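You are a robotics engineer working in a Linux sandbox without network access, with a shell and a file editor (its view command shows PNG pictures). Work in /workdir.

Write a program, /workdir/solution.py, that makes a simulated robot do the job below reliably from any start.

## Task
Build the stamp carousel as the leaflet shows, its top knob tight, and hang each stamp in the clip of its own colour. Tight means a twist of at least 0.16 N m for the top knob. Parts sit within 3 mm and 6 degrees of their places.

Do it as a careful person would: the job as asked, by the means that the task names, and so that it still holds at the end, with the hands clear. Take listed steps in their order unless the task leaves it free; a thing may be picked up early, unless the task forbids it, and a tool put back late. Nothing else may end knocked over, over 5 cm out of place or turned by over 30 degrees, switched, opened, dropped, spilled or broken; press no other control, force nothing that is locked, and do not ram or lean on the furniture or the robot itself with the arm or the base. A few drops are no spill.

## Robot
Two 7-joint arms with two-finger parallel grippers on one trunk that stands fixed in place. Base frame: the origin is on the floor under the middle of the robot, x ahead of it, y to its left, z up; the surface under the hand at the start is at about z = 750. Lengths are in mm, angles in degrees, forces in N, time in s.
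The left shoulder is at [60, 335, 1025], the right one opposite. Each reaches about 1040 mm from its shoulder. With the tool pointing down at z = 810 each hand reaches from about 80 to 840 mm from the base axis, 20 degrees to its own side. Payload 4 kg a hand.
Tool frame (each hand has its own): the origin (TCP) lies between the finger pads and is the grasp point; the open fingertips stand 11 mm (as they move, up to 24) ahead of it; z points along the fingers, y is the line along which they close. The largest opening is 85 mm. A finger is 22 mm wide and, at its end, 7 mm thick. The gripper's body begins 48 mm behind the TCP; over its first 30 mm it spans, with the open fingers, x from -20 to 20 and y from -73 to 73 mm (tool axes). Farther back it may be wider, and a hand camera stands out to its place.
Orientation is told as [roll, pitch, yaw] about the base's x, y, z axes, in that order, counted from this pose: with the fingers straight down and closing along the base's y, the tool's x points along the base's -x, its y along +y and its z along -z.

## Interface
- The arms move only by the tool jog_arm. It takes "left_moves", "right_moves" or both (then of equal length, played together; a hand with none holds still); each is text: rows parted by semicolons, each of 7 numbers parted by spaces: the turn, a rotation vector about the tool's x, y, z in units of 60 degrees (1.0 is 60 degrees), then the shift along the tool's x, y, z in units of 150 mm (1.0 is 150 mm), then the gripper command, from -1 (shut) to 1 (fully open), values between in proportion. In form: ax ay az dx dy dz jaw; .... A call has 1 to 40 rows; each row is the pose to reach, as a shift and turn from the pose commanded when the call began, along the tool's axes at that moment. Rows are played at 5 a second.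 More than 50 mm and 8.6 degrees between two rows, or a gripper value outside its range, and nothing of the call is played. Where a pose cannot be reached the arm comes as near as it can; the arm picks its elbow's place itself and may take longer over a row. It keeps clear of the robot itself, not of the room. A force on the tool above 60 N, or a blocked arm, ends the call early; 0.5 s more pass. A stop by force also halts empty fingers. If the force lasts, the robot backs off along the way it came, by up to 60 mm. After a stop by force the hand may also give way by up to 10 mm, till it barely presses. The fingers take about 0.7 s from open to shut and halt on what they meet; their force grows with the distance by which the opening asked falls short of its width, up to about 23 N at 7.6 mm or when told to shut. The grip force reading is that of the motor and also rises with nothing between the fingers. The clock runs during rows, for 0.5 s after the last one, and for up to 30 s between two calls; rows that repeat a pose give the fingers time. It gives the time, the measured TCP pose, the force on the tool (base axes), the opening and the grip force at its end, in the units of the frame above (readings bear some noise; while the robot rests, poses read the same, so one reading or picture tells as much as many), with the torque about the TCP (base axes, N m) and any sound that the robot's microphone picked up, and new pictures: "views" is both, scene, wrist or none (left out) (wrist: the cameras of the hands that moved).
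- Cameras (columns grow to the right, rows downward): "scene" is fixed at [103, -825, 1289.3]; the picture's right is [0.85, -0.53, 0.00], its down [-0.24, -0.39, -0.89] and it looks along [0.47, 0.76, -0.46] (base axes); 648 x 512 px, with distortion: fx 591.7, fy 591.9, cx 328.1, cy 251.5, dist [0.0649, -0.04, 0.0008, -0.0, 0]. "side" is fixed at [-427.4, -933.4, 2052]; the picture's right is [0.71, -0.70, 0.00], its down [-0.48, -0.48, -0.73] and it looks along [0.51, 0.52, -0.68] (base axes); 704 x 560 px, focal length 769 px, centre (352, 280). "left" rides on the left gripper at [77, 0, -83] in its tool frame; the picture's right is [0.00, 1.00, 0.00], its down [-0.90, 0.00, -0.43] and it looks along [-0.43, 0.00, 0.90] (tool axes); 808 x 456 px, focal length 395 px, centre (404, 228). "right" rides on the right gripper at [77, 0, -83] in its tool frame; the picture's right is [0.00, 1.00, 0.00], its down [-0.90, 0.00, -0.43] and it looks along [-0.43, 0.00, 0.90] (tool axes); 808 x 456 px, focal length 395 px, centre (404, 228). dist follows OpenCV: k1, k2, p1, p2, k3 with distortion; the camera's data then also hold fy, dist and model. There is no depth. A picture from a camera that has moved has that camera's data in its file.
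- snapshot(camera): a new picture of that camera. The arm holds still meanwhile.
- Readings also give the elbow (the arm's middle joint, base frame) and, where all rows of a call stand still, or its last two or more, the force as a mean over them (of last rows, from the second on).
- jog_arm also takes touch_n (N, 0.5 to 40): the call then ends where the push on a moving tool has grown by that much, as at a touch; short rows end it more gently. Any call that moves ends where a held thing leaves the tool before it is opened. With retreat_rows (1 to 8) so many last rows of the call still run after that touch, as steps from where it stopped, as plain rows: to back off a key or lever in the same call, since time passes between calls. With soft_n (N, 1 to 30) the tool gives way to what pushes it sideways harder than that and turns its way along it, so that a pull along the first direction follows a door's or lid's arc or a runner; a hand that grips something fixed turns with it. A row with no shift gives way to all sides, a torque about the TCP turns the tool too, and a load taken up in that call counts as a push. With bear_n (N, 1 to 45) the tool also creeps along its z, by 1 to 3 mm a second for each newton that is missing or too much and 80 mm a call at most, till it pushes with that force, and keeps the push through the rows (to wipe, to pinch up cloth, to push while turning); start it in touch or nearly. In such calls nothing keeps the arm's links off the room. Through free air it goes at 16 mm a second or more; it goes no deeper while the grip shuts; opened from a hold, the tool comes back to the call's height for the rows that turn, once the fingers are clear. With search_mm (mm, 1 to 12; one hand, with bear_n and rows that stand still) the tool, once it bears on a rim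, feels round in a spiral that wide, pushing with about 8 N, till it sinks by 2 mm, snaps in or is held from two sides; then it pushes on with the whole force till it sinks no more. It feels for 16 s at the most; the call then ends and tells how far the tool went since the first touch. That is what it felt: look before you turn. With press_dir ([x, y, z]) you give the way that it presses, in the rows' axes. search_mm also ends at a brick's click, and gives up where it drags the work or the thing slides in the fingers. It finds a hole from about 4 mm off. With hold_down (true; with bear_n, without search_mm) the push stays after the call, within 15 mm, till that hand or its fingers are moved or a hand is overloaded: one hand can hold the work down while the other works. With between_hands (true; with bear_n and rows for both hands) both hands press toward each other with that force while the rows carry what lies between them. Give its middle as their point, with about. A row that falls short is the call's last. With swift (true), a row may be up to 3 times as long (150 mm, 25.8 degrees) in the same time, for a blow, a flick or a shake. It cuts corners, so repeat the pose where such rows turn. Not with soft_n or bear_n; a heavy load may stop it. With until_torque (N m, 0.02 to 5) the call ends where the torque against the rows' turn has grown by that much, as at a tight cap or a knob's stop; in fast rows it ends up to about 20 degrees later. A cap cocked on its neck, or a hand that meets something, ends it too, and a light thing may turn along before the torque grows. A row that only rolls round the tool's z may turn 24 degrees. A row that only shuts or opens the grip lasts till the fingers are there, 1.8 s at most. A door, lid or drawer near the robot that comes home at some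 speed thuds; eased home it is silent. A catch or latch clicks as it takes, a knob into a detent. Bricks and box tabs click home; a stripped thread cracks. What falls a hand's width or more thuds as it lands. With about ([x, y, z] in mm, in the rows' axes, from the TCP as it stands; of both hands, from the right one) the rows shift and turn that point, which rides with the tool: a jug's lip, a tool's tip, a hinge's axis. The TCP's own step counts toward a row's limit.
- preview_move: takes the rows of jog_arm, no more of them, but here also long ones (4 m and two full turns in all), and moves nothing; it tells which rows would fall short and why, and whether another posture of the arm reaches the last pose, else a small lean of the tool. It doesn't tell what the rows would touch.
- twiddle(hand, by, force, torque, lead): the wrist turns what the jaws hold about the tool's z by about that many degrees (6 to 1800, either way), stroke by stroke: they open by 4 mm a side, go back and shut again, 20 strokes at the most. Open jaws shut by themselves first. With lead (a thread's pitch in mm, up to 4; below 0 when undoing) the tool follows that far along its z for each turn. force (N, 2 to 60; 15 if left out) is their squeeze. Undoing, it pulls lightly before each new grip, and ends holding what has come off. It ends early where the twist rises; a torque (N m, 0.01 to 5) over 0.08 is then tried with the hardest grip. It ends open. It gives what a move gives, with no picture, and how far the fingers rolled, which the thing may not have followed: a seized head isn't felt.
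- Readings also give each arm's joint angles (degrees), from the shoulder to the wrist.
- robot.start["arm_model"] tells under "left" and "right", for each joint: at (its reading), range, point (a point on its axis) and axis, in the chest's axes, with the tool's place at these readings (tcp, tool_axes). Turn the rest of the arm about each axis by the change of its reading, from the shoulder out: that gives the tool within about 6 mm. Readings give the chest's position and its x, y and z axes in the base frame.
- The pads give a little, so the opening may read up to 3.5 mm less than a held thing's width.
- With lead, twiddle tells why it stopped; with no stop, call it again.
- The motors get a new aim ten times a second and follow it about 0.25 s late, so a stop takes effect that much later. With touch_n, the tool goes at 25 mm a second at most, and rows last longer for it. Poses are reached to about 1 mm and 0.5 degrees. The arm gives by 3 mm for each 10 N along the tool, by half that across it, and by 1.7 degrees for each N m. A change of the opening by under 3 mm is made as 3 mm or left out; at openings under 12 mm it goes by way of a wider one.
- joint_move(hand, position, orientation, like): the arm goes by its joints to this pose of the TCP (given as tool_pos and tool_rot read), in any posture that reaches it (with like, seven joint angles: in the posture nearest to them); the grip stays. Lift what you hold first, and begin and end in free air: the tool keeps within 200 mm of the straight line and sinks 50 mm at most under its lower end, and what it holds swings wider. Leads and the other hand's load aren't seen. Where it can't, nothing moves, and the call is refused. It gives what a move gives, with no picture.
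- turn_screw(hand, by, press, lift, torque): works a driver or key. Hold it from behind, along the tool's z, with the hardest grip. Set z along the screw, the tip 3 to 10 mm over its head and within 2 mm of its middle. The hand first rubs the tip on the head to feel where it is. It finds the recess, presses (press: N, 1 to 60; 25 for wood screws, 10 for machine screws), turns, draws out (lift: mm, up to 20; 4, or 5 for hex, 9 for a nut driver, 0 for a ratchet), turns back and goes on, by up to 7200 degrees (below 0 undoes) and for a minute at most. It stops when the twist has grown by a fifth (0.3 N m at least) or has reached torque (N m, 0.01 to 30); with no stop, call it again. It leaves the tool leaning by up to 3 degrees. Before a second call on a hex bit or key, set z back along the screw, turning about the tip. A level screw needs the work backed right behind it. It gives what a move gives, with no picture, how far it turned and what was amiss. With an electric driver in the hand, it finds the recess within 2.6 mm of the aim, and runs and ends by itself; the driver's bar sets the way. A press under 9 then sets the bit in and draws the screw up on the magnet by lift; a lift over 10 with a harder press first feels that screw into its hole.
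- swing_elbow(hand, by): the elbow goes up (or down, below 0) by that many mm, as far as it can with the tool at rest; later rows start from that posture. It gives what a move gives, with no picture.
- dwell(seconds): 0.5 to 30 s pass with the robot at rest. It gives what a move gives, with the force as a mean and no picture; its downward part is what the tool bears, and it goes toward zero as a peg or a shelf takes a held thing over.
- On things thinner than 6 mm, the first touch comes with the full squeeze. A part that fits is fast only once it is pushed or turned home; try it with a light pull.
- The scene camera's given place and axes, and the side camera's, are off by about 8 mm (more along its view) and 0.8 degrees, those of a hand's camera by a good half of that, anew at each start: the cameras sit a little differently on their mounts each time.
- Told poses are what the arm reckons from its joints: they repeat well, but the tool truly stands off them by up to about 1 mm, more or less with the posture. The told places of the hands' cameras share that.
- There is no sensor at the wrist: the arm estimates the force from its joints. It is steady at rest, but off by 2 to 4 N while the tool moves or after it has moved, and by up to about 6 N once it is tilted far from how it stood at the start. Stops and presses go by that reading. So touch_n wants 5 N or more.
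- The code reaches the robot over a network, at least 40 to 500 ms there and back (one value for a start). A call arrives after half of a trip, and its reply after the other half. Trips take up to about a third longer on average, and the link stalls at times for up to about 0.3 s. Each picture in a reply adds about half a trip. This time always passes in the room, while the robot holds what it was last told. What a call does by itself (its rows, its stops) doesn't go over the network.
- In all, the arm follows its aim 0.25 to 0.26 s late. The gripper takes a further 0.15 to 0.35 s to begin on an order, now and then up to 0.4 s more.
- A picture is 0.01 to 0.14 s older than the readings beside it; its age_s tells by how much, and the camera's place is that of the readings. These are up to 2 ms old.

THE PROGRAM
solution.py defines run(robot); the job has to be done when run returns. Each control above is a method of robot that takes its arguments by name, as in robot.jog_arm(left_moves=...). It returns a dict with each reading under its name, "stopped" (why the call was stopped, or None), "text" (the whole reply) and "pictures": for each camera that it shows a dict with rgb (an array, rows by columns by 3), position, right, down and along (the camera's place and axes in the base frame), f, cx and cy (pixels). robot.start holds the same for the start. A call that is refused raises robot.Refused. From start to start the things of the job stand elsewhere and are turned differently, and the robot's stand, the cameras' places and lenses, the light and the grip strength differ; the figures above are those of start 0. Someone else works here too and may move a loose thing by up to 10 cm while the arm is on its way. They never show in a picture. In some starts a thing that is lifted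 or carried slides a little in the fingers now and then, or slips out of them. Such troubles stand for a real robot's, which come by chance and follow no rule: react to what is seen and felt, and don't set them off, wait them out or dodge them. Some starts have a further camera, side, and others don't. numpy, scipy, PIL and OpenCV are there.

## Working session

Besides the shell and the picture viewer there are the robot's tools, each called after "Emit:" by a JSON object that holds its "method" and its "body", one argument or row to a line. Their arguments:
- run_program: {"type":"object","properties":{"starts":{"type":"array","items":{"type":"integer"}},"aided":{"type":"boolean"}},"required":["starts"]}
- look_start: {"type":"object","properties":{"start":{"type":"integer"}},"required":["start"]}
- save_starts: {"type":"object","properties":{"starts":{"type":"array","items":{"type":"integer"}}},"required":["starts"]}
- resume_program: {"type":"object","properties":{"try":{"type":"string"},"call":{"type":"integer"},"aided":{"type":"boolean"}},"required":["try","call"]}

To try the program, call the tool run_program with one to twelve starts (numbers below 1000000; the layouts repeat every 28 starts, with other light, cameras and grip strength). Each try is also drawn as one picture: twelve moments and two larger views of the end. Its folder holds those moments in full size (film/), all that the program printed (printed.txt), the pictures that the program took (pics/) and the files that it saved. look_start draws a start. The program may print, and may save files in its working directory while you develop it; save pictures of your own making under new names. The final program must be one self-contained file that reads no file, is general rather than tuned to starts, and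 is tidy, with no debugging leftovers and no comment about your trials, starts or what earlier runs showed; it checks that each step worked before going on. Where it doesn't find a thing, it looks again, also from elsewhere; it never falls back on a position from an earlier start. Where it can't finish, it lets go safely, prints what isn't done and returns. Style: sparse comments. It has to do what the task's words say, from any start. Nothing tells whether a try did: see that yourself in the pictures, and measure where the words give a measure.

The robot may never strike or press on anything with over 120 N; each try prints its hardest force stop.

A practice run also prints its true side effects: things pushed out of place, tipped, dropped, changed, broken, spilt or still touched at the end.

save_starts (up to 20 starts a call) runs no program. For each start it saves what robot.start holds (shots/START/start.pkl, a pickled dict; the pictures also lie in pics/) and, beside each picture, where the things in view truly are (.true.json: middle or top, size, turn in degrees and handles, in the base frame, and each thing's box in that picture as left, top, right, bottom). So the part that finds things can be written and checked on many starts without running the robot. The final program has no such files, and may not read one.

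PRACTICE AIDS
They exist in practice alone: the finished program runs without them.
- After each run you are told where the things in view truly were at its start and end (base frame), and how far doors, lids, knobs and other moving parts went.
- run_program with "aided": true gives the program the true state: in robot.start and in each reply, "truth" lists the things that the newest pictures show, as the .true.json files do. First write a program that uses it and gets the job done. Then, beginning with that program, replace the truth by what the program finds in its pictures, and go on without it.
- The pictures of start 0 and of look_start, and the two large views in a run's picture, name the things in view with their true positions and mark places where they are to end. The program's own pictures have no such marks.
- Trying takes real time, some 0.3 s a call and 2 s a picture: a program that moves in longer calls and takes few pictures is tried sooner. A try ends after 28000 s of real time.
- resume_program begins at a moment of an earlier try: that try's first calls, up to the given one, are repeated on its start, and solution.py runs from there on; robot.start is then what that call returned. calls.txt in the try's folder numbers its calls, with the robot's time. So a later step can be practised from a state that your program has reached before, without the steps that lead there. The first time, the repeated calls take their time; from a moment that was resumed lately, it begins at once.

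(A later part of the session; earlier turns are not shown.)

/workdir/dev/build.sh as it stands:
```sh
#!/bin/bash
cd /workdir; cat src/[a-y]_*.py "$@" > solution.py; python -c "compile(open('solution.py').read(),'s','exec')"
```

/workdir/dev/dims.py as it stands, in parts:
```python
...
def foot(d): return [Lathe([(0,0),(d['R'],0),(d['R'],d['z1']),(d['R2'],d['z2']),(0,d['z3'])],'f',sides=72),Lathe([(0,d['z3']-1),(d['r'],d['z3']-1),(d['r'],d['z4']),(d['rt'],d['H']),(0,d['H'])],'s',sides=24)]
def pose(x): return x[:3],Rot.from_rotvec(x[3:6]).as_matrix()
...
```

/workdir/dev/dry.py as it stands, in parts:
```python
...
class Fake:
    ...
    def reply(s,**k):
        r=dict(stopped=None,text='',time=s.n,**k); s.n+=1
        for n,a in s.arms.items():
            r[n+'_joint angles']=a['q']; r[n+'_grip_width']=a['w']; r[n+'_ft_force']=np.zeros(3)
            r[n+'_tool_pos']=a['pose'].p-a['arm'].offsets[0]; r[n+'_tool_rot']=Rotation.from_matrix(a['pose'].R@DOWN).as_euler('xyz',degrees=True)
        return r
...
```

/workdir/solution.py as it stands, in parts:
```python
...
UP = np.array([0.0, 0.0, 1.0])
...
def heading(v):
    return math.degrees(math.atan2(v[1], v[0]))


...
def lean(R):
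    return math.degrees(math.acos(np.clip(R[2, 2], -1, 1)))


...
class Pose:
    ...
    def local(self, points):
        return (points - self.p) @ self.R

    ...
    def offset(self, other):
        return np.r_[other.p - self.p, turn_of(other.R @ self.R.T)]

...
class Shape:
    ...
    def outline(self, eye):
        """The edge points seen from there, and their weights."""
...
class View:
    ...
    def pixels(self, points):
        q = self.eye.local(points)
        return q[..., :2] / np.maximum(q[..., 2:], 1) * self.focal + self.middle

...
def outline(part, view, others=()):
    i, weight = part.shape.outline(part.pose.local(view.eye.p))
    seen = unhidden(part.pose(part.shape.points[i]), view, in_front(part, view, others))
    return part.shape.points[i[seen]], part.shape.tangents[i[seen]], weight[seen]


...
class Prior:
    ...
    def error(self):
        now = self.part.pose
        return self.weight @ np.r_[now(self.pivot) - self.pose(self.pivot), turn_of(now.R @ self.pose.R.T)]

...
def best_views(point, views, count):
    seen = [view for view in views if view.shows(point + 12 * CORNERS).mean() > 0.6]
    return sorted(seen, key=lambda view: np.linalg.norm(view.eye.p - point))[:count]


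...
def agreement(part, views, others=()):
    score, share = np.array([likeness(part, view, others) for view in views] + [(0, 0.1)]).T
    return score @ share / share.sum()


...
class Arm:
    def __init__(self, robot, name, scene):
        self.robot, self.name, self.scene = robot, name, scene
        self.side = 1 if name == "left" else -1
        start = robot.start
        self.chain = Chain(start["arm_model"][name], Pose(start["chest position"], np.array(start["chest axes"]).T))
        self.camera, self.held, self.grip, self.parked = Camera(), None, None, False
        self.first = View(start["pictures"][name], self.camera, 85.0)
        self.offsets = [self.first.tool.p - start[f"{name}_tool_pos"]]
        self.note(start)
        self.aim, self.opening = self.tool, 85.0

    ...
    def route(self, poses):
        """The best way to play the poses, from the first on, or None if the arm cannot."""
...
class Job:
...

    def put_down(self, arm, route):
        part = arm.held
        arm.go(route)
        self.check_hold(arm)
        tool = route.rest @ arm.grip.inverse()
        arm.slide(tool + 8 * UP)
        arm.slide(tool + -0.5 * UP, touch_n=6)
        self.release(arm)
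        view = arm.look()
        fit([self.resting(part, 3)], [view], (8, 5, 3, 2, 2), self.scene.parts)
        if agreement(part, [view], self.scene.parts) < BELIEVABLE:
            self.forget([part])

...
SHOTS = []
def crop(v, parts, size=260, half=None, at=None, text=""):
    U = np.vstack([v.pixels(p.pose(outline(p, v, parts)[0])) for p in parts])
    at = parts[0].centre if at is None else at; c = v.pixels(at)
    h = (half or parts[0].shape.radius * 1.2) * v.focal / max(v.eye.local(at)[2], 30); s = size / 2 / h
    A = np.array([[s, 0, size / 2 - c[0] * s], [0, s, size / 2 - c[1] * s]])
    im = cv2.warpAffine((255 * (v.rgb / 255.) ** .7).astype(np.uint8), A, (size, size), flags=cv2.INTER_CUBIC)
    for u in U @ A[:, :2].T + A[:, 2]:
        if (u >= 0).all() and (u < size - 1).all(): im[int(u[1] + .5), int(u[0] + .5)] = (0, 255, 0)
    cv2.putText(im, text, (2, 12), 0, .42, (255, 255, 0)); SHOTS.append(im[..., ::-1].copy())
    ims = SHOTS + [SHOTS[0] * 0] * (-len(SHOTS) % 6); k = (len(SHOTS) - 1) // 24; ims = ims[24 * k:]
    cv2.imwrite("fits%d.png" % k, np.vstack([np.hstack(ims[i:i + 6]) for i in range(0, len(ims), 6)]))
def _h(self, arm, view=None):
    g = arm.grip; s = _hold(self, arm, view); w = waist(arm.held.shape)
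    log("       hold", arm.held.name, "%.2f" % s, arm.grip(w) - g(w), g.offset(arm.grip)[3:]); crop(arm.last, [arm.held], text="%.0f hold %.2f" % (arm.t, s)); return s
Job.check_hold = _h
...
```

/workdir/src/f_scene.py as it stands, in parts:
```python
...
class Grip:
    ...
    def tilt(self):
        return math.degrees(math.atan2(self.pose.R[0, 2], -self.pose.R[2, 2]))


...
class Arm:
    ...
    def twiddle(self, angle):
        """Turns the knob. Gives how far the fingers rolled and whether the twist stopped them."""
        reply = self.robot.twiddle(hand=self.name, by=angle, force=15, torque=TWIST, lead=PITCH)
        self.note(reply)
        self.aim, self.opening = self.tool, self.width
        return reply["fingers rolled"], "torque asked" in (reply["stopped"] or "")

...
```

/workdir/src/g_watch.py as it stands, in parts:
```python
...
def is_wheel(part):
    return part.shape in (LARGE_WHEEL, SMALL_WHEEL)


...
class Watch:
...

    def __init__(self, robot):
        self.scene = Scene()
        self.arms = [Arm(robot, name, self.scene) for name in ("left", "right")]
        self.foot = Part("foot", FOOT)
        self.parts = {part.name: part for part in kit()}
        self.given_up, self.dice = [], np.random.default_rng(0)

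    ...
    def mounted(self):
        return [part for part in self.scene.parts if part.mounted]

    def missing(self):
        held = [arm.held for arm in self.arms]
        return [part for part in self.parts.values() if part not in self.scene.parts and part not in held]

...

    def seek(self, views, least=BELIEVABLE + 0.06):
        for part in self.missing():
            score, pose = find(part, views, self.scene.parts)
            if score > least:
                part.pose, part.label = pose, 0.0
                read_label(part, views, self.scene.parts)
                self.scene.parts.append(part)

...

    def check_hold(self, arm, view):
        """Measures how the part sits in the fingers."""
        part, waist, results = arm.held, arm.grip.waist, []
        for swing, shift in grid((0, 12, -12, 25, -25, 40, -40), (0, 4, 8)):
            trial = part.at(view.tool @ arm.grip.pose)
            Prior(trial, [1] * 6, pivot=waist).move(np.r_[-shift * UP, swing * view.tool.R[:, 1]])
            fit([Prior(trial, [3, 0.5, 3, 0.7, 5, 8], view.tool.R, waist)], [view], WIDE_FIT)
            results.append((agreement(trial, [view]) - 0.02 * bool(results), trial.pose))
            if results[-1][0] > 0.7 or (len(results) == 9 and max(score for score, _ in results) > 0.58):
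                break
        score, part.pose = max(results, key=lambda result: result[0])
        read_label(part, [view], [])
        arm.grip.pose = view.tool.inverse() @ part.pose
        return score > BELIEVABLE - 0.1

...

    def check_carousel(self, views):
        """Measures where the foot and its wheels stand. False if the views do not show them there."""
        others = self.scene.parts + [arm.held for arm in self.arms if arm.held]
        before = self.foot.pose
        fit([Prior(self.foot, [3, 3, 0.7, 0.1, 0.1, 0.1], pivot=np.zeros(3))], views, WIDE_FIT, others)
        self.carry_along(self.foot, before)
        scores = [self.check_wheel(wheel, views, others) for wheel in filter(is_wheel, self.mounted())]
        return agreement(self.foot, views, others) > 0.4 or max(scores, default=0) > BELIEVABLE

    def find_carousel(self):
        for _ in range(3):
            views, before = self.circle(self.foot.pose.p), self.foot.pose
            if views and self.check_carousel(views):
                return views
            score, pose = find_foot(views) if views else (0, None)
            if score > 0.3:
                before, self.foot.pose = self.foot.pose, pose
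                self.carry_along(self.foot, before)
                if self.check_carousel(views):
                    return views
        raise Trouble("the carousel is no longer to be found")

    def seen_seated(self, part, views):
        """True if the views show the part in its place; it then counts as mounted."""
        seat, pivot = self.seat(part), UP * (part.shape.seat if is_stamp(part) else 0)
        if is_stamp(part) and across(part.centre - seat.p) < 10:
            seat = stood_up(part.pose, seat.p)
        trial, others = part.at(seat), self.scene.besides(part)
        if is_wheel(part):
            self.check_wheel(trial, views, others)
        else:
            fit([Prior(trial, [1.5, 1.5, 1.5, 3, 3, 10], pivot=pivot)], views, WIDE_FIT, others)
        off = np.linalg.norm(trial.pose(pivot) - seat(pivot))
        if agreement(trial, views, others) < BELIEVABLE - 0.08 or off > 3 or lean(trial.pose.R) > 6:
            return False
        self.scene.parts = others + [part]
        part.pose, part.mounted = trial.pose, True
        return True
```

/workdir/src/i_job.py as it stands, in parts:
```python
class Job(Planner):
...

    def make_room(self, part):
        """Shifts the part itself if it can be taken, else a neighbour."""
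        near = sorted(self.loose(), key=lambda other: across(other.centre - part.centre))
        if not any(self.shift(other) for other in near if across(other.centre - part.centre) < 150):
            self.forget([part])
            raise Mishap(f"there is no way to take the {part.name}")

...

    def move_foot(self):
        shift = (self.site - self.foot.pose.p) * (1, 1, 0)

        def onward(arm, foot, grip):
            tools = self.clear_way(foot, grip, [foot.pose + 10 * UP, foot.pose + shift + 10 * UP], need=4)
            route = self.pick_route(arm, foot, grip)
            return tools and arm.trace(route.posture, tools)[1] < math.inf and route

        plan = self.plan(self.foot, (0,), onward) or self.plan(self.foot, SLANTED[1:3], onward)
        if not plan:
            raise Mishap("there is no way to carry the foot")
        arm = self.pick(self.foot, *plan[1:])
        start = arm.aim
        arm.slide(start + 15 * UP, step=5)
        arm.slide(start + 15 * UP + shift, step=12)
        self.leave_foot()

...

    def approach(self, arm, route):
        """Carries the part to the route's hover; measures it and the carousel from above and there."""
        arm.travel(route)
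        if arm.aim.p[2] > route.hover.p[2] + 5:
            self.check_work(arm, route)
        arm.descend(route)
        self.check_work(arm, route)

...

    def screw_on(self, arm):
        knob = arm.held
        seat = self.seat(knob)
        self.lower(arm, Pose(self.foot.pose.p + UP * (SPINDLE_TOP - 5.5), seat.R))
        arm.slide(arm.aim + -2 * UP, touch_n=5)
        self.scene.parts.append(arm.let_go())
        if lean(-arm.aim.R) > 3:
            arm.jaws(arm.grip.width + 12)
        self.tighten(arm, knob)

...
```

```bash
cd /workdir && cat > dev/dbg.py <<'E'


import pickle, time, traceback
np.set_printoptions(precision=1, suppress=True, linewidth=200, legacy="1.25")
LOG = open("log.txt", "w"); ST = dict(t=0, n=0, job=None, looks=[]); SHOTS = []
def log(*a): LOG.write(" ".join(map(str, a)) + "\n"); LOG.flush()
def wrapm(cls, name, before=None, after=None):
    f = getattr(cls, name)
    def g(self, *a, **k):
        c = before(self, *a, **k) if before else None
        try: r = f(self, *a, **k)
        except Trouble as e:
            if not hasattr(e, "seen"): e.seen = 1; log("!! %s: %s" % (name, e))
            raise
        if after: after(self, r, c, *a, **k)
        return r
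    setattr(cls, name, g)
class Spy:
    def __init__(s, r): s.r, s.start, s.Refused = r, r.start, r.Refused
    def __getattr__(s, n):
        def g(**k):
            try: r = getattr(s.r, n)(**k)
            except s.Refused as e: log("REFUSED", n, e); raise
            ST["n"] += 1; ST["t"] = r.get("time", ST["t"]); ST["op"] = n[:4] + "".join(" %s%s" % (q[:2], k[q]) for q in ("touch_n", "bear_n") if q in k); ST["r"] = r
            if n == "twiddle": log("#%d %.0f twiddle" % (ST["n"], ST["t"]), r["fingers rolled"], r["stopped"], r[k["hand"] + "_tool_pos"], r[k["hand"] + "_grip_width"])
            return r
        return g
def _settle(self, reply, goal, _f=Arm.settle):
    try: return _f(self, reply, goal)
    finally:
        m = goal.offset(self.tool)
        log("#%d %.0f %s %s %s miss %s %.1f F%s w%.1f %s" % (ST["n"], ST["t"], self.name[0], ST["op"], goal.p, m[:3], np.linalg.norm(m[3:]), self.force.round().astype(int), self.width, (reply["stopped"] or "")[:60]))
Arm.settle = _settle
def state(job): return {p.name: (p.pose.p, p.pose.R, p.mounted, p in job.scene.parts) for p in [job.foot, *job.parts.values()] if p.pose is not None}
def _look(self, v, c):
    self.last = v; v.n = ST["n"]; j = ST["job"]
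    ST["looks"].append(dict(n=v.n, arm=self.name, w=self.width, err=self.camera.error, grey=self.camera.grey, parts=state(j), boards=[(b.pose.p, b.pose.R) for b in j.scene.boards],
                            held=self.held and (self.held.name, self.grip.pose.p, self.grip.pose.R, self.grip.waist, self.grip.width)))
    pickle.dump(ST["looks"], open("looks.pkl", "wb"))
wrapm(Arm, "look", None, _look)
def crop(v, parts, size=200, half=None, at=None, text=""):
    U = np.vstack([v.pixels(p.pose(outline(p, v, parts)[0])) for p in parts])
    at = parts[0].centre if at is None else at; c = v.pixels(at)
    h = (half or parts[0].shape.radius * 1.2) * v.focal / max(v.eye.local(at)[2], 30); s = size / 2 / h
    A = np.array([[s, 0, size / 2 - c[0] * s], [0, s, size / 2 - c[1] * s]])
    im = cv2.warpAffine((255 * (v.rgb / 255.) ** .7).astype(np.uint8), A, (size, size), flags=cv2.INTER_CUBIC)
    for u in U @ A[:, :2].T + A[:, 2]:
        if (u >= 0).all() and (u < size - 1).all(): im[int(u[1] + .5), int(u[0] + .5)] = (0, 255, 0)
    cv2.putText(im, "%d %s" % (getattr(v, "n", 0), text), (2, 12), 0, .42, (255, 255, 0)); SHOTS.append(im[..., ::-1].copy())
    k = (len(SHOTS) - 1) // 40; ims = SHOTS[40 * k:]; ims = ims + [SHOTS[0] * 0] * (-len(ims) % 8)
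    cv2.imwrite("fits%d.png" % k, np.vstack([np.hstack(ims[i:i + 8]) for i in range(0, len(ims), 8)]))
def _hold(self, r, g, arm, view):
    s = agreement(arm.held, [view]); w = arm.grip.waist
    log("    hold", arm.held.name, r, "%.2f" % s, arm.grip.pose(w) - g(w), g.offset(arm.grip.pose)[3:], "label %.2f" % arm.held.label); crop(view, [arm.held], text="hold %.2f" % s)
wrapm(Watch, "check_hold", lambda s, arm, view: arm.grip.pose, _hold)
def _car(self, r, p, views):
    o = self.scene.parts + [a.held for a in self.arms if a.held]
    log("    foot", r, "%.2f" % agreement(self.foot, views, o), self.foot.pose.p, p.offset(self.foot.pose)[:3], *["| %s %.2f yaw %.1f lean %.1f" % (w.name[0], agreement(w, views, o), heading(w.pose.R[:, 0]), lean(w.pose.R)) for w in self.mounted() if is_wheel(w)])
    crop(views[0], [self.foot] + self.mounted() + [a.held for a in self.arms if a.held], half=95, at=self.foot.pose.p + 90 * UP, text="foot")
wrapm(Watch, "check_carousel", lambda s, v: s.foot.pose, _car)
wrapm(Watch, "seen_seated", None, lambda s, r, c, part, views: log("    seated", part.name, r, "%.2f" % agreement(part, views, s.scene.parts), part.pose.p, "lean %.1f" % lean(part.pose.R)))
wrapm(Watch, "seek", lambda s, v: s.missing(), lambda s, r, c, v: [log("    found", p.name, *((p.centre, "lean %.0f yaw %.0f %.2f label %.2f" % (lean(p.pose.R), heading(p.pose.R[:, 0]), agreement(p, best_views(p.centre, v, 5), s.scene.parts), p.label)) if p in s.scene.parts else ["NOT"])) for p in c])
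wrapm(Watch, "doubted", None, lambda s, r, c, v, parts: r and log("    doubted", [p.name for p in r]))
wrapm(Watch, "survey", None, lambda s, r, c: log("    cal", [a.camera.error.round(2).tolist() for a in s.arms], "foot", s.foot.pose.p, "cloth", len(s.scene.cloth)))
wrapm(Job, "pick", lambda s, part, route, grip: log("== pick", part.name, route.arm.name, "lean %.0f tilt %.0f cam %.0f" % (lean(part.pose.R), grip.tilt(), heading(route.goal.R[:, 0])), part.centre) or part.pose,
      lambda s, r, p, part, route, grip: (log("    moved", p.offset(part.pose)), crop(r.last, [part], text="pick")))
for _n in "put_down", "move_foot", "hunt", "find_carousel", "inspect", "finish", "slip_on", "screw_on", "hang", "approach", "make_room":
    wrapm(Job, _n, lambda s, *a, _n=_n: log("== %s" % _n, "cpu %.0f" % time.process_time()))
wrapm(Job, "__init__", lambda s, r: ST.update(job=s))
_run = run
def run(robot):
    try: _run(Spy(robot))
    except Exception: log(traceback.format_exc()); raise
    finally: log("END t %.0f calls %d cpu %.0f" % (ST["t"], ST["n"], time.process_time()))
E
sed -i 's/def seek(self, views, least=BELIEVABLE + 0.06):/def seek(self, views):/; s/if score > least:/if score > BELIEVABLE + 0.06:/' src/g_watch.py
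dev/build.sh dev/dbg.py; wc solution.py
```

```text
 2041 11906 98905 solution.py
```

Emit:
{"method": "run_program", "body": {
  "starts": [19]
}}

```text
start 19: the program ran to its end; ended at 1396 s after 632 calls; force stops 0; side effects: none; picture: runs/020_start19/film.png
truly, at the start (base frame, mm): carousel foot middle [491.0, 49.0, 834.0], turned -115.0 degrees; spindle sleeve middle [505.0, 230.0, 784.0], turned -67.0 degrees; large clip wheel middle [515.0, 379.0, 766.0], turned 1.0 degrees; red handled stamp middle [359.0, 155.0, 762.0], turned -154.0 degrees; yellow handled stamp middle [365.0, 370.0, 788.0], turned -132.0 degrees; green handled stamp middle [231.0, 387.0, 762.0], turned -128.0 degrees; blue handled stamp middle [391.0, 276.0, 788.0], turned 161.0 degrees; spindle sleeve middle [484.0, -242.0, 784.0], turned -30.0 degrees; small clip wheel middle [490.0, -329.0, 766.0], turned 99.0 degrees; pink handled stamp middle [326.0, -171.0, 783.0], turned -12.0 degrees; orange handled stamp middle [336.0, -366.0, 783.0], turned -111.0 degrees; teal handled stamp middle [374.0, -142.0, 775.0], turned 120.0 degrees; purple handled stamp middle [400.0, -263.0, 783.0], turned -39.0 degrees; top knob middle [538.0, -238.0, 772.0], turned 114.0 degrees; small stamp board middle [424.0, -271.0, 754.0], turned -88.0 degrees; large stamp board middle [403.0, 299.0, 754.0], turned -98.0 degrees
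truly, at the end (base frame, mm): carousel foot middle [491.0, 49.0, 834.0], turned -115.0 degrees; spindle sleeve middle [490.0, 48.0, 794.0], turned 165.0 degrees; large clip wheel middle [491.0, 48.0, 828.0], turned 91.0 degrees; red handled stamp middle [490.0, 112.0, 814.0], turned -180.0 degrees; yellow handled stamp middle [426.0, 47.0, 814.0], turned -90.0 degrees; green handled stamp middle [491.0, -16.0, 814.0], turned 1.0 degrees; blue handled stamp middle [554.0, 49.0, 814.0], turned -79.0 degrees; spindle sleeve middle [490.0, 48.0, 863.0], turned 99.0 degrees; small clip wheel middle [490.0, 48.0, 898.0], turned 136.0 degrees; pink handled stamp middle [462.0, 75.0, 887.0], turned 45.0 degrees; orange handled stamp middle [325.0, 31.0, 775.0], turned 55.0 degrees; teal handled stamp middle [519.0, 21.0, 887.0], turned 47.0 degrees; purple handled stamp middle [518.0, 77.0, 887.0], turned -45.0 degrees; top knob middle [491.0, 49.0, 921.0], turned 112.0 degrees; large stamp board middle [403.0, 299.0, 754.0], turned -98.0 degrees; small stamp board middle [424.0, -271.0, 754.0], turned -88.0 degrees
the way for the blue stamp has changed
the blue stamp did not enter its clip
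the blue stamp did not enter its clip
the orange stamp cannot be made out in the fingers
the orange stamp cannot be made out in the fingers
the orange stamp cannot be made out in the fingers
the orange stamp cannot be made out in the fingers
the orange stamp cannot be made out in the fingers
the orange stamp cannot be made out in the fingers
the orange stamp cannot be made out in the fingers
the way for the teal stamp has changed
the orange stamp cannot be made out in the fingers
the orange stamp cannot be made out in the fingers
the orange stamp cannot be made out in the fingers
the orange stamp cannot be made out in the fingers
the orange stamp cannot be made out in the fingers
the orange stamp cannot be made out in the fingers
the orange stamp cannot be made out in the fingers
Not done: the orange stamp is not in its place
```

```bash
cd /workdir; ls runs/020_start19; grep -v '^#' runs/020_start19/log.txt | cut -c1-150 | head -190
```

```text
calls.txt
film
film.png
fits0.png
fits1.png
fits2.png
fits3.png
log.txt
looks.pkl
pics
printed.txt
solution.py
    found large wheel [515.2 378.1 765.4] lean 0 yaw 1 0.78 label 0.00
    found small wheel [ 489.  -331.2  765.6] lean 0 yaw 99 0.78 label 0.00
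    found red stamp [358.2 154.6 760.7] lean 88 yaw -154 0.72 label -14.31
    found yellow stamp [364.4 369.9 786.5] lean 0 yaw -132 0.75 label -1.47
    found green stamp [229.7 386.3 760.7] lean 87 yaw -128 0.81 label -11.87
    found blue stamp [390.5 275.1 786.7] lean 0 yaw -20 0.70 label -0.15
    found pink stamp [ 325.3 -172.4  783.3] lean 0 yaw 78 0.70 label 0.00
    found orange stamp [ 334.8 -367.1  783.6] lean 0 yaw 70 0.65 label 0.00
    found teal stamp [ 373.2 -143.4  775.2] lean 0 yaw 31 0.75 label 0.00
    found purple stamp [ 398.6 -265.   783.1] lean 0 yaw 52 0.63 label 0.00
    found knob [ 537.1 -240.2  770.9] lean 0 yaw -0 0.81 label 0.00
    found first sleeve [504.4 228.9 783. ] lean 0 yaw 2 0.76 label 0.00
    found second sleeve [ 483.1 -244.1  783.1] lean 0 yaw 2 0.81 label 0.00
    cal [[-0.25, 2.42, 3.7, -0.04, -0.06, -0.04], [-1.21, 2.82, -3.95, -0.4, 0.49, -0.06]] foot [490.3  48.1 750.2] cloth 388
== pick red stamp left lean 89 tilt 58 cam -65 [358.3 154.6 760.5]
    moved [-0.   0.9 -1.3 -1.9 -0.9  0.4]
    hold red stamp True 0.69 [-0.3  0.   0.7] [ 0.1 -0.9 -0.7] label -15.18
== put_down cpu 25
    hold red stamp True 0.66 [ 0.2 -0.  -1.3] [ 0.5  0.8 -1.5] label -15.90
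== pick first sleeve left lean 0 tilt 0 cam 12 [504.5 229.1 783.2]
    moved [ 0.1  0.2  0.1  0.   0.  -1.2]
    hold first sleeve True 0.84 [ 1.8 -0.  -0.8] [ 0.  -0.5  3.6] label 0.00
== approach cpu 26
    hold first sleeve True 0.82 [-0.8 -0.   1.2] [ 0.1  0.4 -0. ] label 0.00
    foot True 0.68 [490.3  47.8 749.9] [ 0.1 -0.3 -0.4]
    hold first sleeve True 0.81 [-0.1  0.   0.2] [-0.   0.1  0.5] label 0.00
    foot True 0.70 [490.3  47.8 749.7] [-0.1  0.1 -0.2]
== slip_on cpu 27
    foot True 0.75 [490.2  47.8 749.5] [-0.1 -0.  -0.2]
    seated first sleeve True 0.64 [490.6  47.9 768. ] lean 0.7
== pick large wheel left lean 0 tilt 0 cam 136 [515.1 378.1 765.5]
    moved [-0.2  0.3  0.1 -0.1 -0.  -0.1]
    hold large wheel True 0.68 [ 0.1 -0.  -0. ] [-0.2  0.1 -0.2] label 0.00
== approach cpu 28
    hold large wheel True 0.75 [0. 0. 0.] [-0.1  0.   0. ] label 0.00
    foot True 0.71 [490.4  48.1 749.5] [ 0.2  0.2 -0. ]
    hold large wheel True 0.75 [-0.  0.  0.] [0.1 0.  0. ] label 0.00
    foot True 0.71 [490.4  47.8 749.3] [-0.  -0.3 -0.2]
== slip_on cpu 29
    foot True 0.70 [490.2  48.2 749.4] [-0.2  0.5  0.1]
    seated large wheel True 0.75 [490.2  47.9 818.7] lean 0.1
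== pick yellow stamp left lean 0 tilt 0 cam -42 [364.4 369.8 786.5]
    moved [ 0.3 -0.1  0.   0.   0.1 -0.3]
    hold yellow stamp True 0.67 [-0.3 -0.   0.7] [ 0.4  0.  -0.3] label -5.41
== approach cpu 30
    hold yellow stamp True 0.65 [ 0.5  0.  -0.4] [-0.2 -0.4 -0. ] label -8.57
    foot True 0.63 [490.6  48.3 749.5] [0.4 0.1 0.2] | l 0.72 yaw 90.1 lean 0.7
    hold yellow stamp True 0.68 [-0.  -0.  -0.1] [-0.1  0.  -0.1] label -12.00
    foot True 0.66 [490.7  48.2 749.4] [ 0.1 -0.1 -0.1] | l 0.72 yaw 90.1 lean 0.7
== hang cpu 31
    hold yellow stamp True 0.60 [-0.2 -0.   0.2] [0.1 0.2 0.1] label -12.66
    foot True 0.66 [491.1  48.1 750. ] [ 0.4 -0.1  0.6] | l 0.74 yaw 90.1 lean 0.4
    foot True 0.67 [490.5  48.1 749.5] [-0.6  0.  -0.5] | l 0.74 yaw 90.5 lean 3.7
    seated yellow stamp True 0.77 [428.   47.7 779.4] lean 1.1
== pick blue stamp left lean 0 tilt 0 cam 71 [390.6 275.1 786.7]
    moved [ 0.1  0.  -0.9  0.2 -0.   0.2]
    hold blue stamp True 0.67 [-0.1  0.  -0.7] [   0.5   -0.  -179.8] label -1.77
== approach cpu 33
    hold blue stamp True 0.56 [ 0.  -0.   0.5] [-10.8  -0.5 179.5] label -0.35
    foot True 0.66 [490.2  48.1 750. ] [-0.3  0.   0.5] | l 0.41 yaw 90.4 lean 3.1
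!! approach: the way for the blue stamp has changed
== approach cpu 35
    hold blue stamp True 0.62 [ 0.1  0.1 -0.6] [-0.2  0.6  0.1] label -2.75
    foot True 0.64 [490.4  47.9 749.9] [ 0.2 -0.2 -0.1] | l 0.78 yaw 90.6 lean 3.7
    hold blue stamp True 0.60 [-0.2 -0.   0.4] [-0.3  0.1 -0.1] label -5.16
    foot True 0.65 [490.2  48.3 749.6] [-0.2  0.4 -0.3] | l 0.76 yaw 90.6 lean 3.1
== hang cpu 37
!! hang: the blue stamp did not enter its clip
== put_down cpu 37
    hold blue stamp True 0.61 [-1.2 -0.  -1.2] [0.3 1.7 0.9] label -2.82
== pick blue stamp left lean 0 tilt 0 cam -15 [490.2 224.9 786.1]
    moved [-0.  -0.1 -0.5 -0.   0.1  0.1]
    hold blue stamp True 0.60 [-0.5 -0.   0.6] [ 0.2 -5.7  0.2] label -5.20
== approach cpu 38
    hold blue stamp True 0.58 [ 0.7  0.  -1.3] [-0.3 -0.1 -0. ] label -7.62
    foot True 0.62 [490.4  47.9 749.7] [ 0.2 -0.4  0.2] | l 0.78 yaw 91.0 lean 3.7
    hold blue stamp True 0.62 [-0.3 -0.   0.6] [ 0.1  0.2 -0. ] label -10.07
    foot True 0.62 [490.3  48.3 749.7] [-0.   0.3  0. ] | l 0.75 yaw 91.1 lean 3.5
== hang cpu 40
!! hang: the blue stamp did not enter its clip
== approach cpu 40
    hold blue stamp True 0.56 [ 0.3  0.  -2.5] [-0.1 -0.1  1.6] label -9.38
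    foot True 0.64 [490.3  48.3 749.6] [-0.   0.1 -0.1] | l 0.78 yaw 90.6 lean 3.8
    hold blue stamp True 0.59 [ 0.2 -0.  -0.1] [ 0.  -0.2  0.2] label -8.32
    foot True 0.65 [490.4  48.3 749.7] [ 0.1 -0.   0.1] | l 0.76 yaw 90.6 lean 4.0
== hang cpu 41
    hold blue stamp True 0.53 [-0.6 -0.1  0.5] [ 0.4 -1.5  4.2] label -8.15
    foot True 0.73 [490.2  48.2 749.4] [-0.1 -0.1 -0.3] | l 0.75 yaw 90.6 lean 3.8
    foot True 0.65 [490.3  48.  749.3] [ 0.1 -0.2 -0. ] | l 0.73 yaw 90.8 lean 0.7
    seated blue stamp True 0.69 [553.1  48.6 783.3] lean 1.4
== pick red stamp left lean 0 tilt 0 cam 94 [368.7 164.9 778.3]
    moved [-0.3 -0.8 -0.4 -0.1 -0.   0.2]
    hold red stamp True 0.68 [ 0.4  0.  -0.7] [ 0.2 -0.5  0. ] label -18.93
== approach cpu 43
    hold red stamp True 0.70 [ 0.1 -0.  -0. ] [ 0. -0.  0.] label -21.43
    foot True 0.61 [490.2  48.  749.1] [-0.1  0.  -0.2] | l 0.73 yaw 90.7 lean 1.4
    hold red stamp True 0.71 [ 0. -0. -0.] [-0.1 -0.  -0. ] label -23.80
    foot True 0.64 [490.3  48.3 749. ] [ 0.1  0.3 -0.2] | l 0.71 yaw 90.8 lean 1.2
== hang cpu 44
    hold red stamp True 0.64 [ 0.1  0.  -0. ] [-0.  -0.1 -0. ] label -23.88
    foot True 0.69 [490.3  48.  749.2] [ 0.1 -0.2  0.3] | l 0.69 yaw 90.8 lean 0.4
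    foot True 0.67 [490.3  48.1 749.2] [-0.   0.1 -0.1] | l 0.67 yaw 90.7 lean 3.0
    seated red stamp True 0.77 [490.4 108.5 779.4] lean 3.8
== make_room cpu 45
== pick green stamp left lean 87 tilt -125 cam -38 [230.2 386.  761.2]
    moved [ 0.1  0.3 -0.6 -0.1 -0.1  0. ]
    hold green stamp True 0.41 [0.2 0.  0.1] [-0.4  0.3  0.2] label -84.00
== put_down cpu 46
    hold green stamp True 0.66 [-0.2 -0.   0.3] [ 0.1 -0.3 -0.3] label -161.90
== make_room cpu 47
== pick green stamp left lean 88 tilt -58 cam 143 [504.8 360.1 768.4]
    moved [-0.7  1.2 -1.1 -0.3  0.8 -0.1]
    hold green stamp True 0.63 [ 0.9 -0.  -0.1] [-0.1 -1.6  0.4] label -241.01
== put_down cpu 47
    hold green stamp True 0.64 [ 0.3  0.3 -0.9] [-0.4 -0.1 -1.5] label -320.09
== pick green stamp left lean 0 tilt 0 cam -93 [504.7 359.8 786.5]
    moved [-0.2 -0.9 -0.5  0.   0.   0.8]
    hold green stamp True 0.61 [ 0.   0.  -0.1] [ 0.3 -0.4  0.3] label -323.98
== approach cpu 49
    hold green stamp True 0.64 [-0.1 -0.  -0.2] [-0.1  0.1  0. ] label -327.72
    foot True 0.63 [490.   47.9 749.5] [-0.3 -0.2  0.3] | l 0.67 yaw 90.8 lean 2.3
    hold green stamp True 0.62 [ 0.1  0.1 -0.1] [ 0.2 -0.1  0.2] label -330.27
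    foot True 0.64 [490.3  48.1 749.2] [ 0.3  0.2 -0.2] | l 0.67 yaw 90.8 lean 3.5
== hang cpu 50
    hold green stamp True 0.56 [ 0.2 -0.   0.1] [ 0.  -0.3 -0. ] label -331.02
    foot True 0.64 [490.6  48.3 749.4] [0.2 0.2 0.1] | l 0.64 yaw 90.7 lean 3.9
    foot True 0.64 [490.3  48.4 749.2] [-0.2  0.1 -0.1] | l 0.63 yaw 90.8 lean 1.2
    seated green stamp True 0.68 [491.4 -16.2 783. ] lean 0.4
== pick second sleeve right lean 0 tilt 0 cam 6 [ 483.  -244.1  783.7]
    moved [0.3 0.2 0.2 0.  0.  1.3]
    hold second sleeve True 0.82 [ 0.5  0.  -0.7] [ 0.4 -0.3 -2.3] label 0.00
== approach cpu 52
    hold second sleeve True 0.82 [-0.  -0.   0.1] [ 0.1  0.  -1.2] label 0.00
    foot True 0.69 [490.4  46.7 750.1] [ 0.  -1.6  0.9] | l 0.65 yaw 90.8 lean 0.9
    hold second sleeve True 0.80 [-0.1  0.   0.1] [-0.  0.  2.] label 0.00
    foot True 0.68 [490.6  46.7 750.3] [ 0.3 -0.   0.2] | l 0.67 yaw 90.8 lean 0.9
== slip_on cpu 53
    foot True 0.67 [490.3  46.8 750.5] [-0.3  0.1  0.2] | l 0.62 yaw 90.7 lean 0.3
    seated second sleeve True 0.52 [490.1  46.9 837.6] lean 0.2
== pick small wheel right lean 0 tilt 0 cam -96 [ 488.9 -331.   766.3]
    moved [ 0.   0.4 -0.2  0.   0.  -0. ]
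    hold small wheel True 0.77 [-0.5  0.   0.4] [-0.1 -0.  -0.5] label 0.00
== approach cpu 54
    hold small wheel True 0.75 [ 0.1 -0.  -0.1] [ 0.  0. -0.] label 0.00
    foot True 0.64 [489.9  46.9 750.5] [-0.5  0.1  0. ] | l 0.61 yaw 90.5 lean 0.4
    hold small wheel True 0.77 [ 0. -0. -0.] [-0. -0. -0.] label 0.00
    foot True 0.63 [490.3  46.9 750.5] [ 0.4 -0.  -0. ] | l 0.64 yaw 90.6 lean 0.4
== slip_on cpu 55
    foot True 0.65 [490.1  46.8 750.6] [-0.2 -0.1  0.1] | l 0.51 yaw 90.6 lean 0.4
    seated small wheel True 0.80 [490.   47.1 888.9] lean 0.1
== pick knob right lean 0 tilt 0 cam 142 [ 536.9 -240.4  771.6]
    moved [ 0.3  0.4 -0.3 -0.  -0.  -3.4]
    hold knob True 0.72 [ 0.1  0.  -0.4] [ 0.1 -1.   0.3] label 0.00
== approach cpu 56
    hold knob True 0.71 [ 0.1  0.  -0. ] [ 0.  -0.1  0.1] label 0.00
    foot True 0.62 [490.3  46.5 750.6] [ 0.2 -0.2 -0. ] | l 0.57 yaw 90.8 lean 0.3 | s 0.73 yaw 136.4 lean 0.1
== screw_on cpu 56
    foot True 0.65 [490.4  46.6 750.8] [0.2 0.1 0.2] | l 0.49 yaw 90.6 lean 0.6 | s 0.75 yaw 136.3 lean 0.1
    seated knob True 0.79 [491.   46.8 906.5] lean 0.9
== pick orange stamp right lean 0 tilt 0 cam -111 [ 335.  -367.   783.6]
    moved [ 0.2  0.1  0.   0.  -0.1  0.7]
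    hold orange stamp True 0.59 [-0.1  0.  -0.1] [-0.2 -0.5 16.4] label 0.00
== approach cpu 58
    hold orange stamp False 0.38 [-0.  0.  0.] [0.1 0.1 0.3] label 0.00
!! approach: the orange stamp cannot be made out in the fingers
== approach cpu 59
    hold orange stamp False 0.35 [ 0.  0. -0.] [ 0. -0. -0.] label 0.00
!! approach: the orange stamp cannot be made out in the fingers
== put_down cpu 59
    hold orange stamp False 0.32 [ 0.1  0.  -0. ] [-0.  -0.1 -0.2] label 0.00
== hunt cpu 60
    found orange stamp [324.6  30.5 774.6] lean 0 yaw 37 0.61 label 0.00
== pick orange stamp right lean 0 tilt 0 cam 37 [324.6  30.5 774.6]
    moved [ 0.2 -1.1  1.  -0.1  0.1 -1.1]
    hold orange stamp False 0.33 [ 0.7  0.  -0.1] [ 0.1 -0.6 -1.1] label 0.00
== approach cpu 64
    hold orange stamp False 0.31 [ 0.   0.  -0.3] [ 0.   0.1 -0. ] label 0.00
!! approach: the orange stamp cannot be made out in the fingers
== approach cpu 64
    hold orange stamp False 0.31 [ 0.1  0.  -0.1] [-0.  -0.1  0. ] label 0.00
!! approach: the orange stamp cannot be made out in the fingers
== approach cpu 65
    hold orange stamp False 0.29 [-0.1 -0.   0. ] [-0.   0.1 -0. ] label 0.00
!! approach: the orange stamp cannot be made out in the fingers
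== put_down cpu 65
    hold orange stamp False 0.30 [-0.  -0.   0.2] [ 0.  -0.   0.1] label 0.00
== hunt cpu 66
    found orange stamp [324.6  30.6 774.6] lean 0 yaw 55 0.62 label 0.00
== pick orange stamp right lean 0 tilt 0 cam 55 [324.6  30.6 774.6]
    moved [ 0.  -1.2  0.9 -0.1  0.1 -1. ]
```

View /workdir/runs/020_start19/fits1.png

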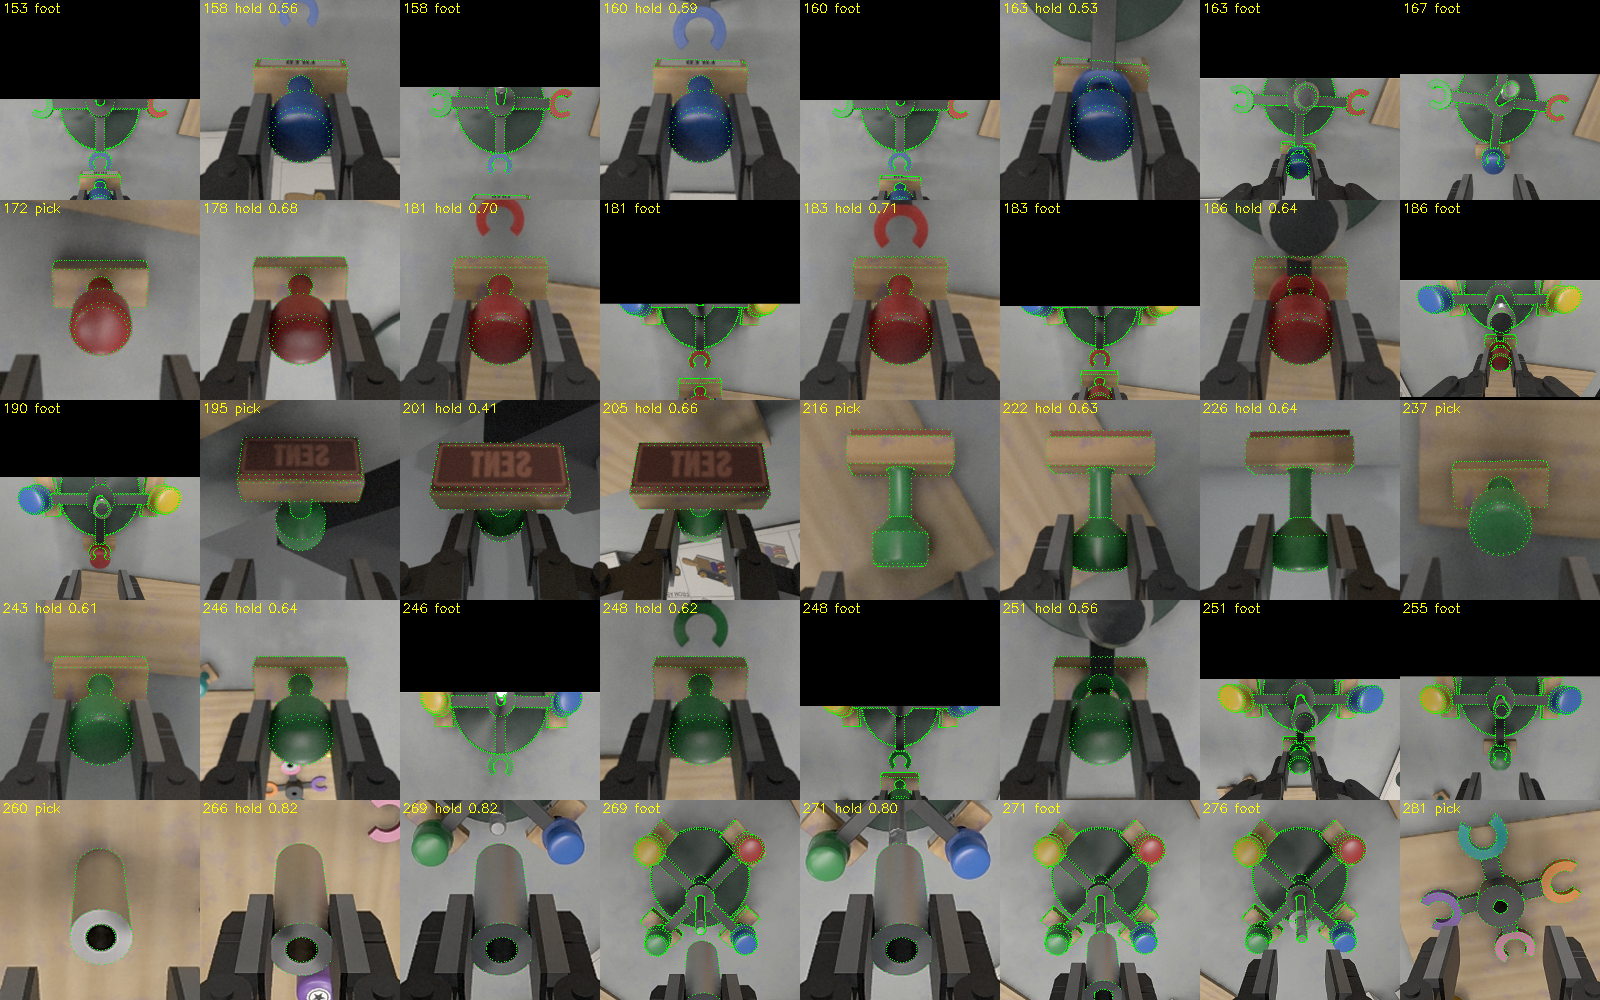

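```bash
cd /workdir && grep -n -A22 '^#125 ' runs/020_start19/log.txt | cut -c1-170 | head -30; grep -A14 '^#151 ' runs/020_start19/log.txt | cut -c1-170; grep -A9 '^#161 ' runs/020_start19/log.txt | cut -c1-170; grep twiddle runs/020_start19/log.txt;  grep -v '^#' runs/020_start19/log.txt | cut -c1-150 | grep -A14 'pick teal'; tail -1 runs/020_start19/log.txt; ls -l --time-style=full-iso runs/00[67]*/solution.py runs/00[67]*/film.png | cut -c36-
```

```text
150:#125 282 l join [580.   48.5 953.6] miss [ 0.2 -0.1  0.4] 0.1 F[ 0  1 -1] w24.9 
151-    hold blue stamp True 0.62 [ 0.1  0.1 -0.6] [-0.2  0.6  0.1] label -2.75
152-    foot True 0.64 [490.4  47.9 749.9] [ 0.2 -0.2 -0.1] | l 0.78 yaw 90.6 lean 3.7
153-#127 284 l jog_ [580.   48.5 895.3] miss [ 0.1 -0.2 -0.1] 0.1 F[0 0 0] w24.9 
154-    hold blue stamp True 0.60 [-0.2 -0.   0.4] [-0.3  0.1 -0.1] label -5.16
155-    foot True 0.65 [490.2  48.3 749.6] [-0.2  0.4 -0.3] | l 0.76 yaw 90.6 lean 3.1
156-== hang cpu 37
157-#129 286 l jog_ [579.8  49.4 865.3] miss [ 4.7 -0.2  9. ] 0.9 F[ 4 -1 12] w24.9 
158-#130 288 l jog_ [579.8  49.4 910.3] miss [-4.7 -0.1 -9.3] 0.8 F[ 0  0 -2] w24.9 
159-!! hang: the blue stamp did not enter its clip
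160-== put_down cpu 37
161-#131 289 l jog_ [575.2  49.3 953.7] miss [0.2 0.2 0.3] 0.0 F[ 1 -1 -2] w24.9 
162-#132 298 l join [488.5 225.3 910.5] miss [-0.4  0.2  0.2] 0.3 F[ 1 -2 -1] w24.9 
163-#133 299 l jog_ [488.5 225.3 861.5] miss [-0.1  0.2 -0.1] 0.3 F[0 0 1] w24.9 
164-    hold blue stamp True 0.61 [-1.2 -0.  -1.2] [0.3 1.7 0.9] label -2.82
165-#135 300 l jog_ [490.3 225.  833.4] miss [-0.1  0.1 -0.1] 0.3 F[ 0 -1  0] w24.9 
166-#136 301 l jog_ to6 [490.3 225.  824.4] miss [-0.   0.1 -0.2] 0.3 F[0 0 0] w24.9 
167-#137 303 l jog_ [490.3 225.  824.4] miss [-0.2 -0.1 -0. ] 0.1 F[0 1 0] w34.5 
168-#138 304 l jog_ [487.2 225.9 869.3] miss [-0.6 -0.   0.5] 0.1 F[ 1  0 -3] w34.5 
169-== pick blue stamp left lean 0 tilt 0 cam -15 [490.2 224.9 786.1]
170-#140 306 l join [490.2 224.6 870.1] miss [-0.5 -0.1  0.1] 0.2 F[-2  0 -2] w34.5 
171-#141 307 l jog_ [490.2 224.6 870.1] miss [-0.5  0.  -0. ] 0.2 F[-2  0 -2] w37.1 
172-#143 309 l jog_ [490.4 224.6 849.5] miss [-0.  -0.4  0.2] 0.3 F[-1 -1  1] w37.1 
#161 336 l jog_ [580.5  49.3 864.3] miss [-0.5  0.3 -0.6] 0.3 F[0 0 0] w24.9 
#162 338 l jog_ to10 [556.5  49.  864.3] miss [ 0.2 -0.5  0.5] 0.3 F[ 2  0 -2] w24.9 
    hold blue stamp True 0.53 [-0.6 -0.1  0.5] [ 0.4 -1.5  4.2] label -8.15
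    foot True 0.73 [490.2  48.2 749.4] [-0.1 -0.1 -0.3] | l 0.75 yaw 90.6 lean 3.8
#164 340 l jog_ to6 [556.3  48.8 854.4] miss [-0.3  0.5 -0.6] 0.2 F[0 0 0] w24.9 
#165 342 l jog_ [556.3  48.8 854.4] miss [-0.3  0.5 -0.5] 0.2 F[ 0 -1  0] w34.5 
#166 343 l jog_ [562.2  48.7 899. ] miss [-0.4 -0.3  0.3] 0.2 F[ 1  0 -2] w34.5 
    foot True 0.65 [490.3  48.  749.3] [ 0.1 -0.2 -0. ] | l 0.73 yaw 90.8 lean 0.7
    seated blue stamp True 0.69 [553.1  48.6 783.3] lean 1.4
== pick red stamp left lean 0 tilt 0 cam 94 [368.7 164.9 778.3]
#315 634 twiddle 540.0 None [490.9, 47.1, 950.3] 44.4
#317 681 twiddle 540.0 None [490.3, 47.5, 946.5] 43.5
#319 729 twiddle 540.0 None [490.3, 47.6, 944.9] 44.4
#321 785 twiddle 505.0 the twist at the wrist rose to the torque asked for [490.8, 47.3, 944.4] 44.4
#323 798 twiddle 2.0 the twist at the wrist rose to the torque asked for [490.9, 47.5, 946.8] 44.1
== pick teal stamp right lean 0 tilt 0 cam 31 [ 373.4 -143.4  775.4]
    moved [ 0.3  0.   0.6  0.   0.  -0.2]
    hold teal stamp True 0.54 [ 0.8  0.  -0.1] [-0.  -0.7  0.2] label 0.00
== approach cpu 72
    hold teal stamp True 0.62 [ 0.4 -0.  -1.1] [-0.1 -0.  14.8] label 0.00
    foot True 0.62 [490.   46.8 750.5] [-0.4  0.2 -0.3] | l 0.54 yaw 90.7 lean 0.2 | s 0.45 yaw 136.2 lean 0.2
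!! approach: the way for the teal stamp has changed
== approach cpu 73
    hold teal stamp True 0.63 [-0.3  0.   0.6] [-0.1  0.  -0.1] label 0.00
    foot True 0.59 [490.   46.8 750.2] [-0.  -0.  -0.3] | l 0.55 yaw 91.1 lean 1.9 | s 0.54 yaw 135.8 lean 0.6
    hold teal stamp True 0.60 [ 0.4 -0.  -0.8] [-0.  -0.1 -0.2] label 0.00
    foot True 0.56 [489.7  47.1 749.8] [-0.3  0.3 -0.4] | l 0.51 yaw 90.6 lean 0.4 | s 0.54 yaw 136.7 lean 0.5
== hang cpu 74
    hold teal stamp True 0.57 [-0.1 -0.   0.3] [ 0.  -0.   0.4] label 0.00
    foot True 0.58 [489.9  46.8 749.6] [ 0.2 -0.3 -0.2] | l 0.55 yaw 90.5 lean 0.4 | s 0.56 yaw 136.4 lean 0.3
END t 1396 calls 632 cpu 113
70-01-01 00:00:00.000000000 +0000 runs/006_start0/film.png
26-12-26 20:14:18.236803755 +0000 runs/006_start0/solution.py
70-01-01 00:00:00.000000000 +0000 runs/007_start10/film.png
26-12-26 20:18:14.084728465 +0000 runs/007_start10/solution.py
70-01-01 00:00:00.000000000 +0000 runs/007_start11/film.png
26-12-26 20:16:52.753186832 +0000 runs/007_start11/solution.py
70-01-01 00:00:00.000000000 +0000 runs/007_start13/film.png
26-12-26 20:18:12.950165845 +0000 runs/007_start13/solution.py
70-01-01 00:00:00.000000000 +0000 runs/007_start17/film.png
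26-12-26 20:17:37.614967661 +0000 runs/007_start17/solution.py
70-01-01 00:00:00.000000000 +0000 runs/007_start19/film.png
26-12-26 20:17:35.624119564 +0000 runs/007_start19/solution.py
70-01-01 00:00:00.000000000 +0000 runs/007_start20/film.png
26-12-26 20:16:51.082922313 +0000 runs/007_start20/solution.py
70-01-01 00:00:00.000000000 +0000 runs/007_start21/film.png
26-12-26 20:16:53.642023506 +0000 runs/007_start21/solution.py
70-01-01 00:00:00.000000000 +0000 runs/007_start23/film.png
26-12-26 20:17:36.464786827 +0000 runs/007_start23/solution.py
70-01-01 00:00:00.000000000 +0000 runs/007_start26/film.png
26-12-26 20:18:12.694939384 +0000 runs/007_start26/solution.py
70-01-01 00:00:00.000000000 +0000 runs/007_start3/film.png
26-12-26 20:18:11.399725204 +0000 runs/007_start3/solution.py
70-01-01 00:00:00.000000000 +0000 runs/007_start5/film.png
26-12-26 20:17:36.759988967 +0000 runs/007_start5/solution.py
70-01-01 00:00:00.000000000 +0000 runs/007_start7/film.png
26-12-26 20:16:53.343785822 +0000 runs/007_start7/solution.py
```

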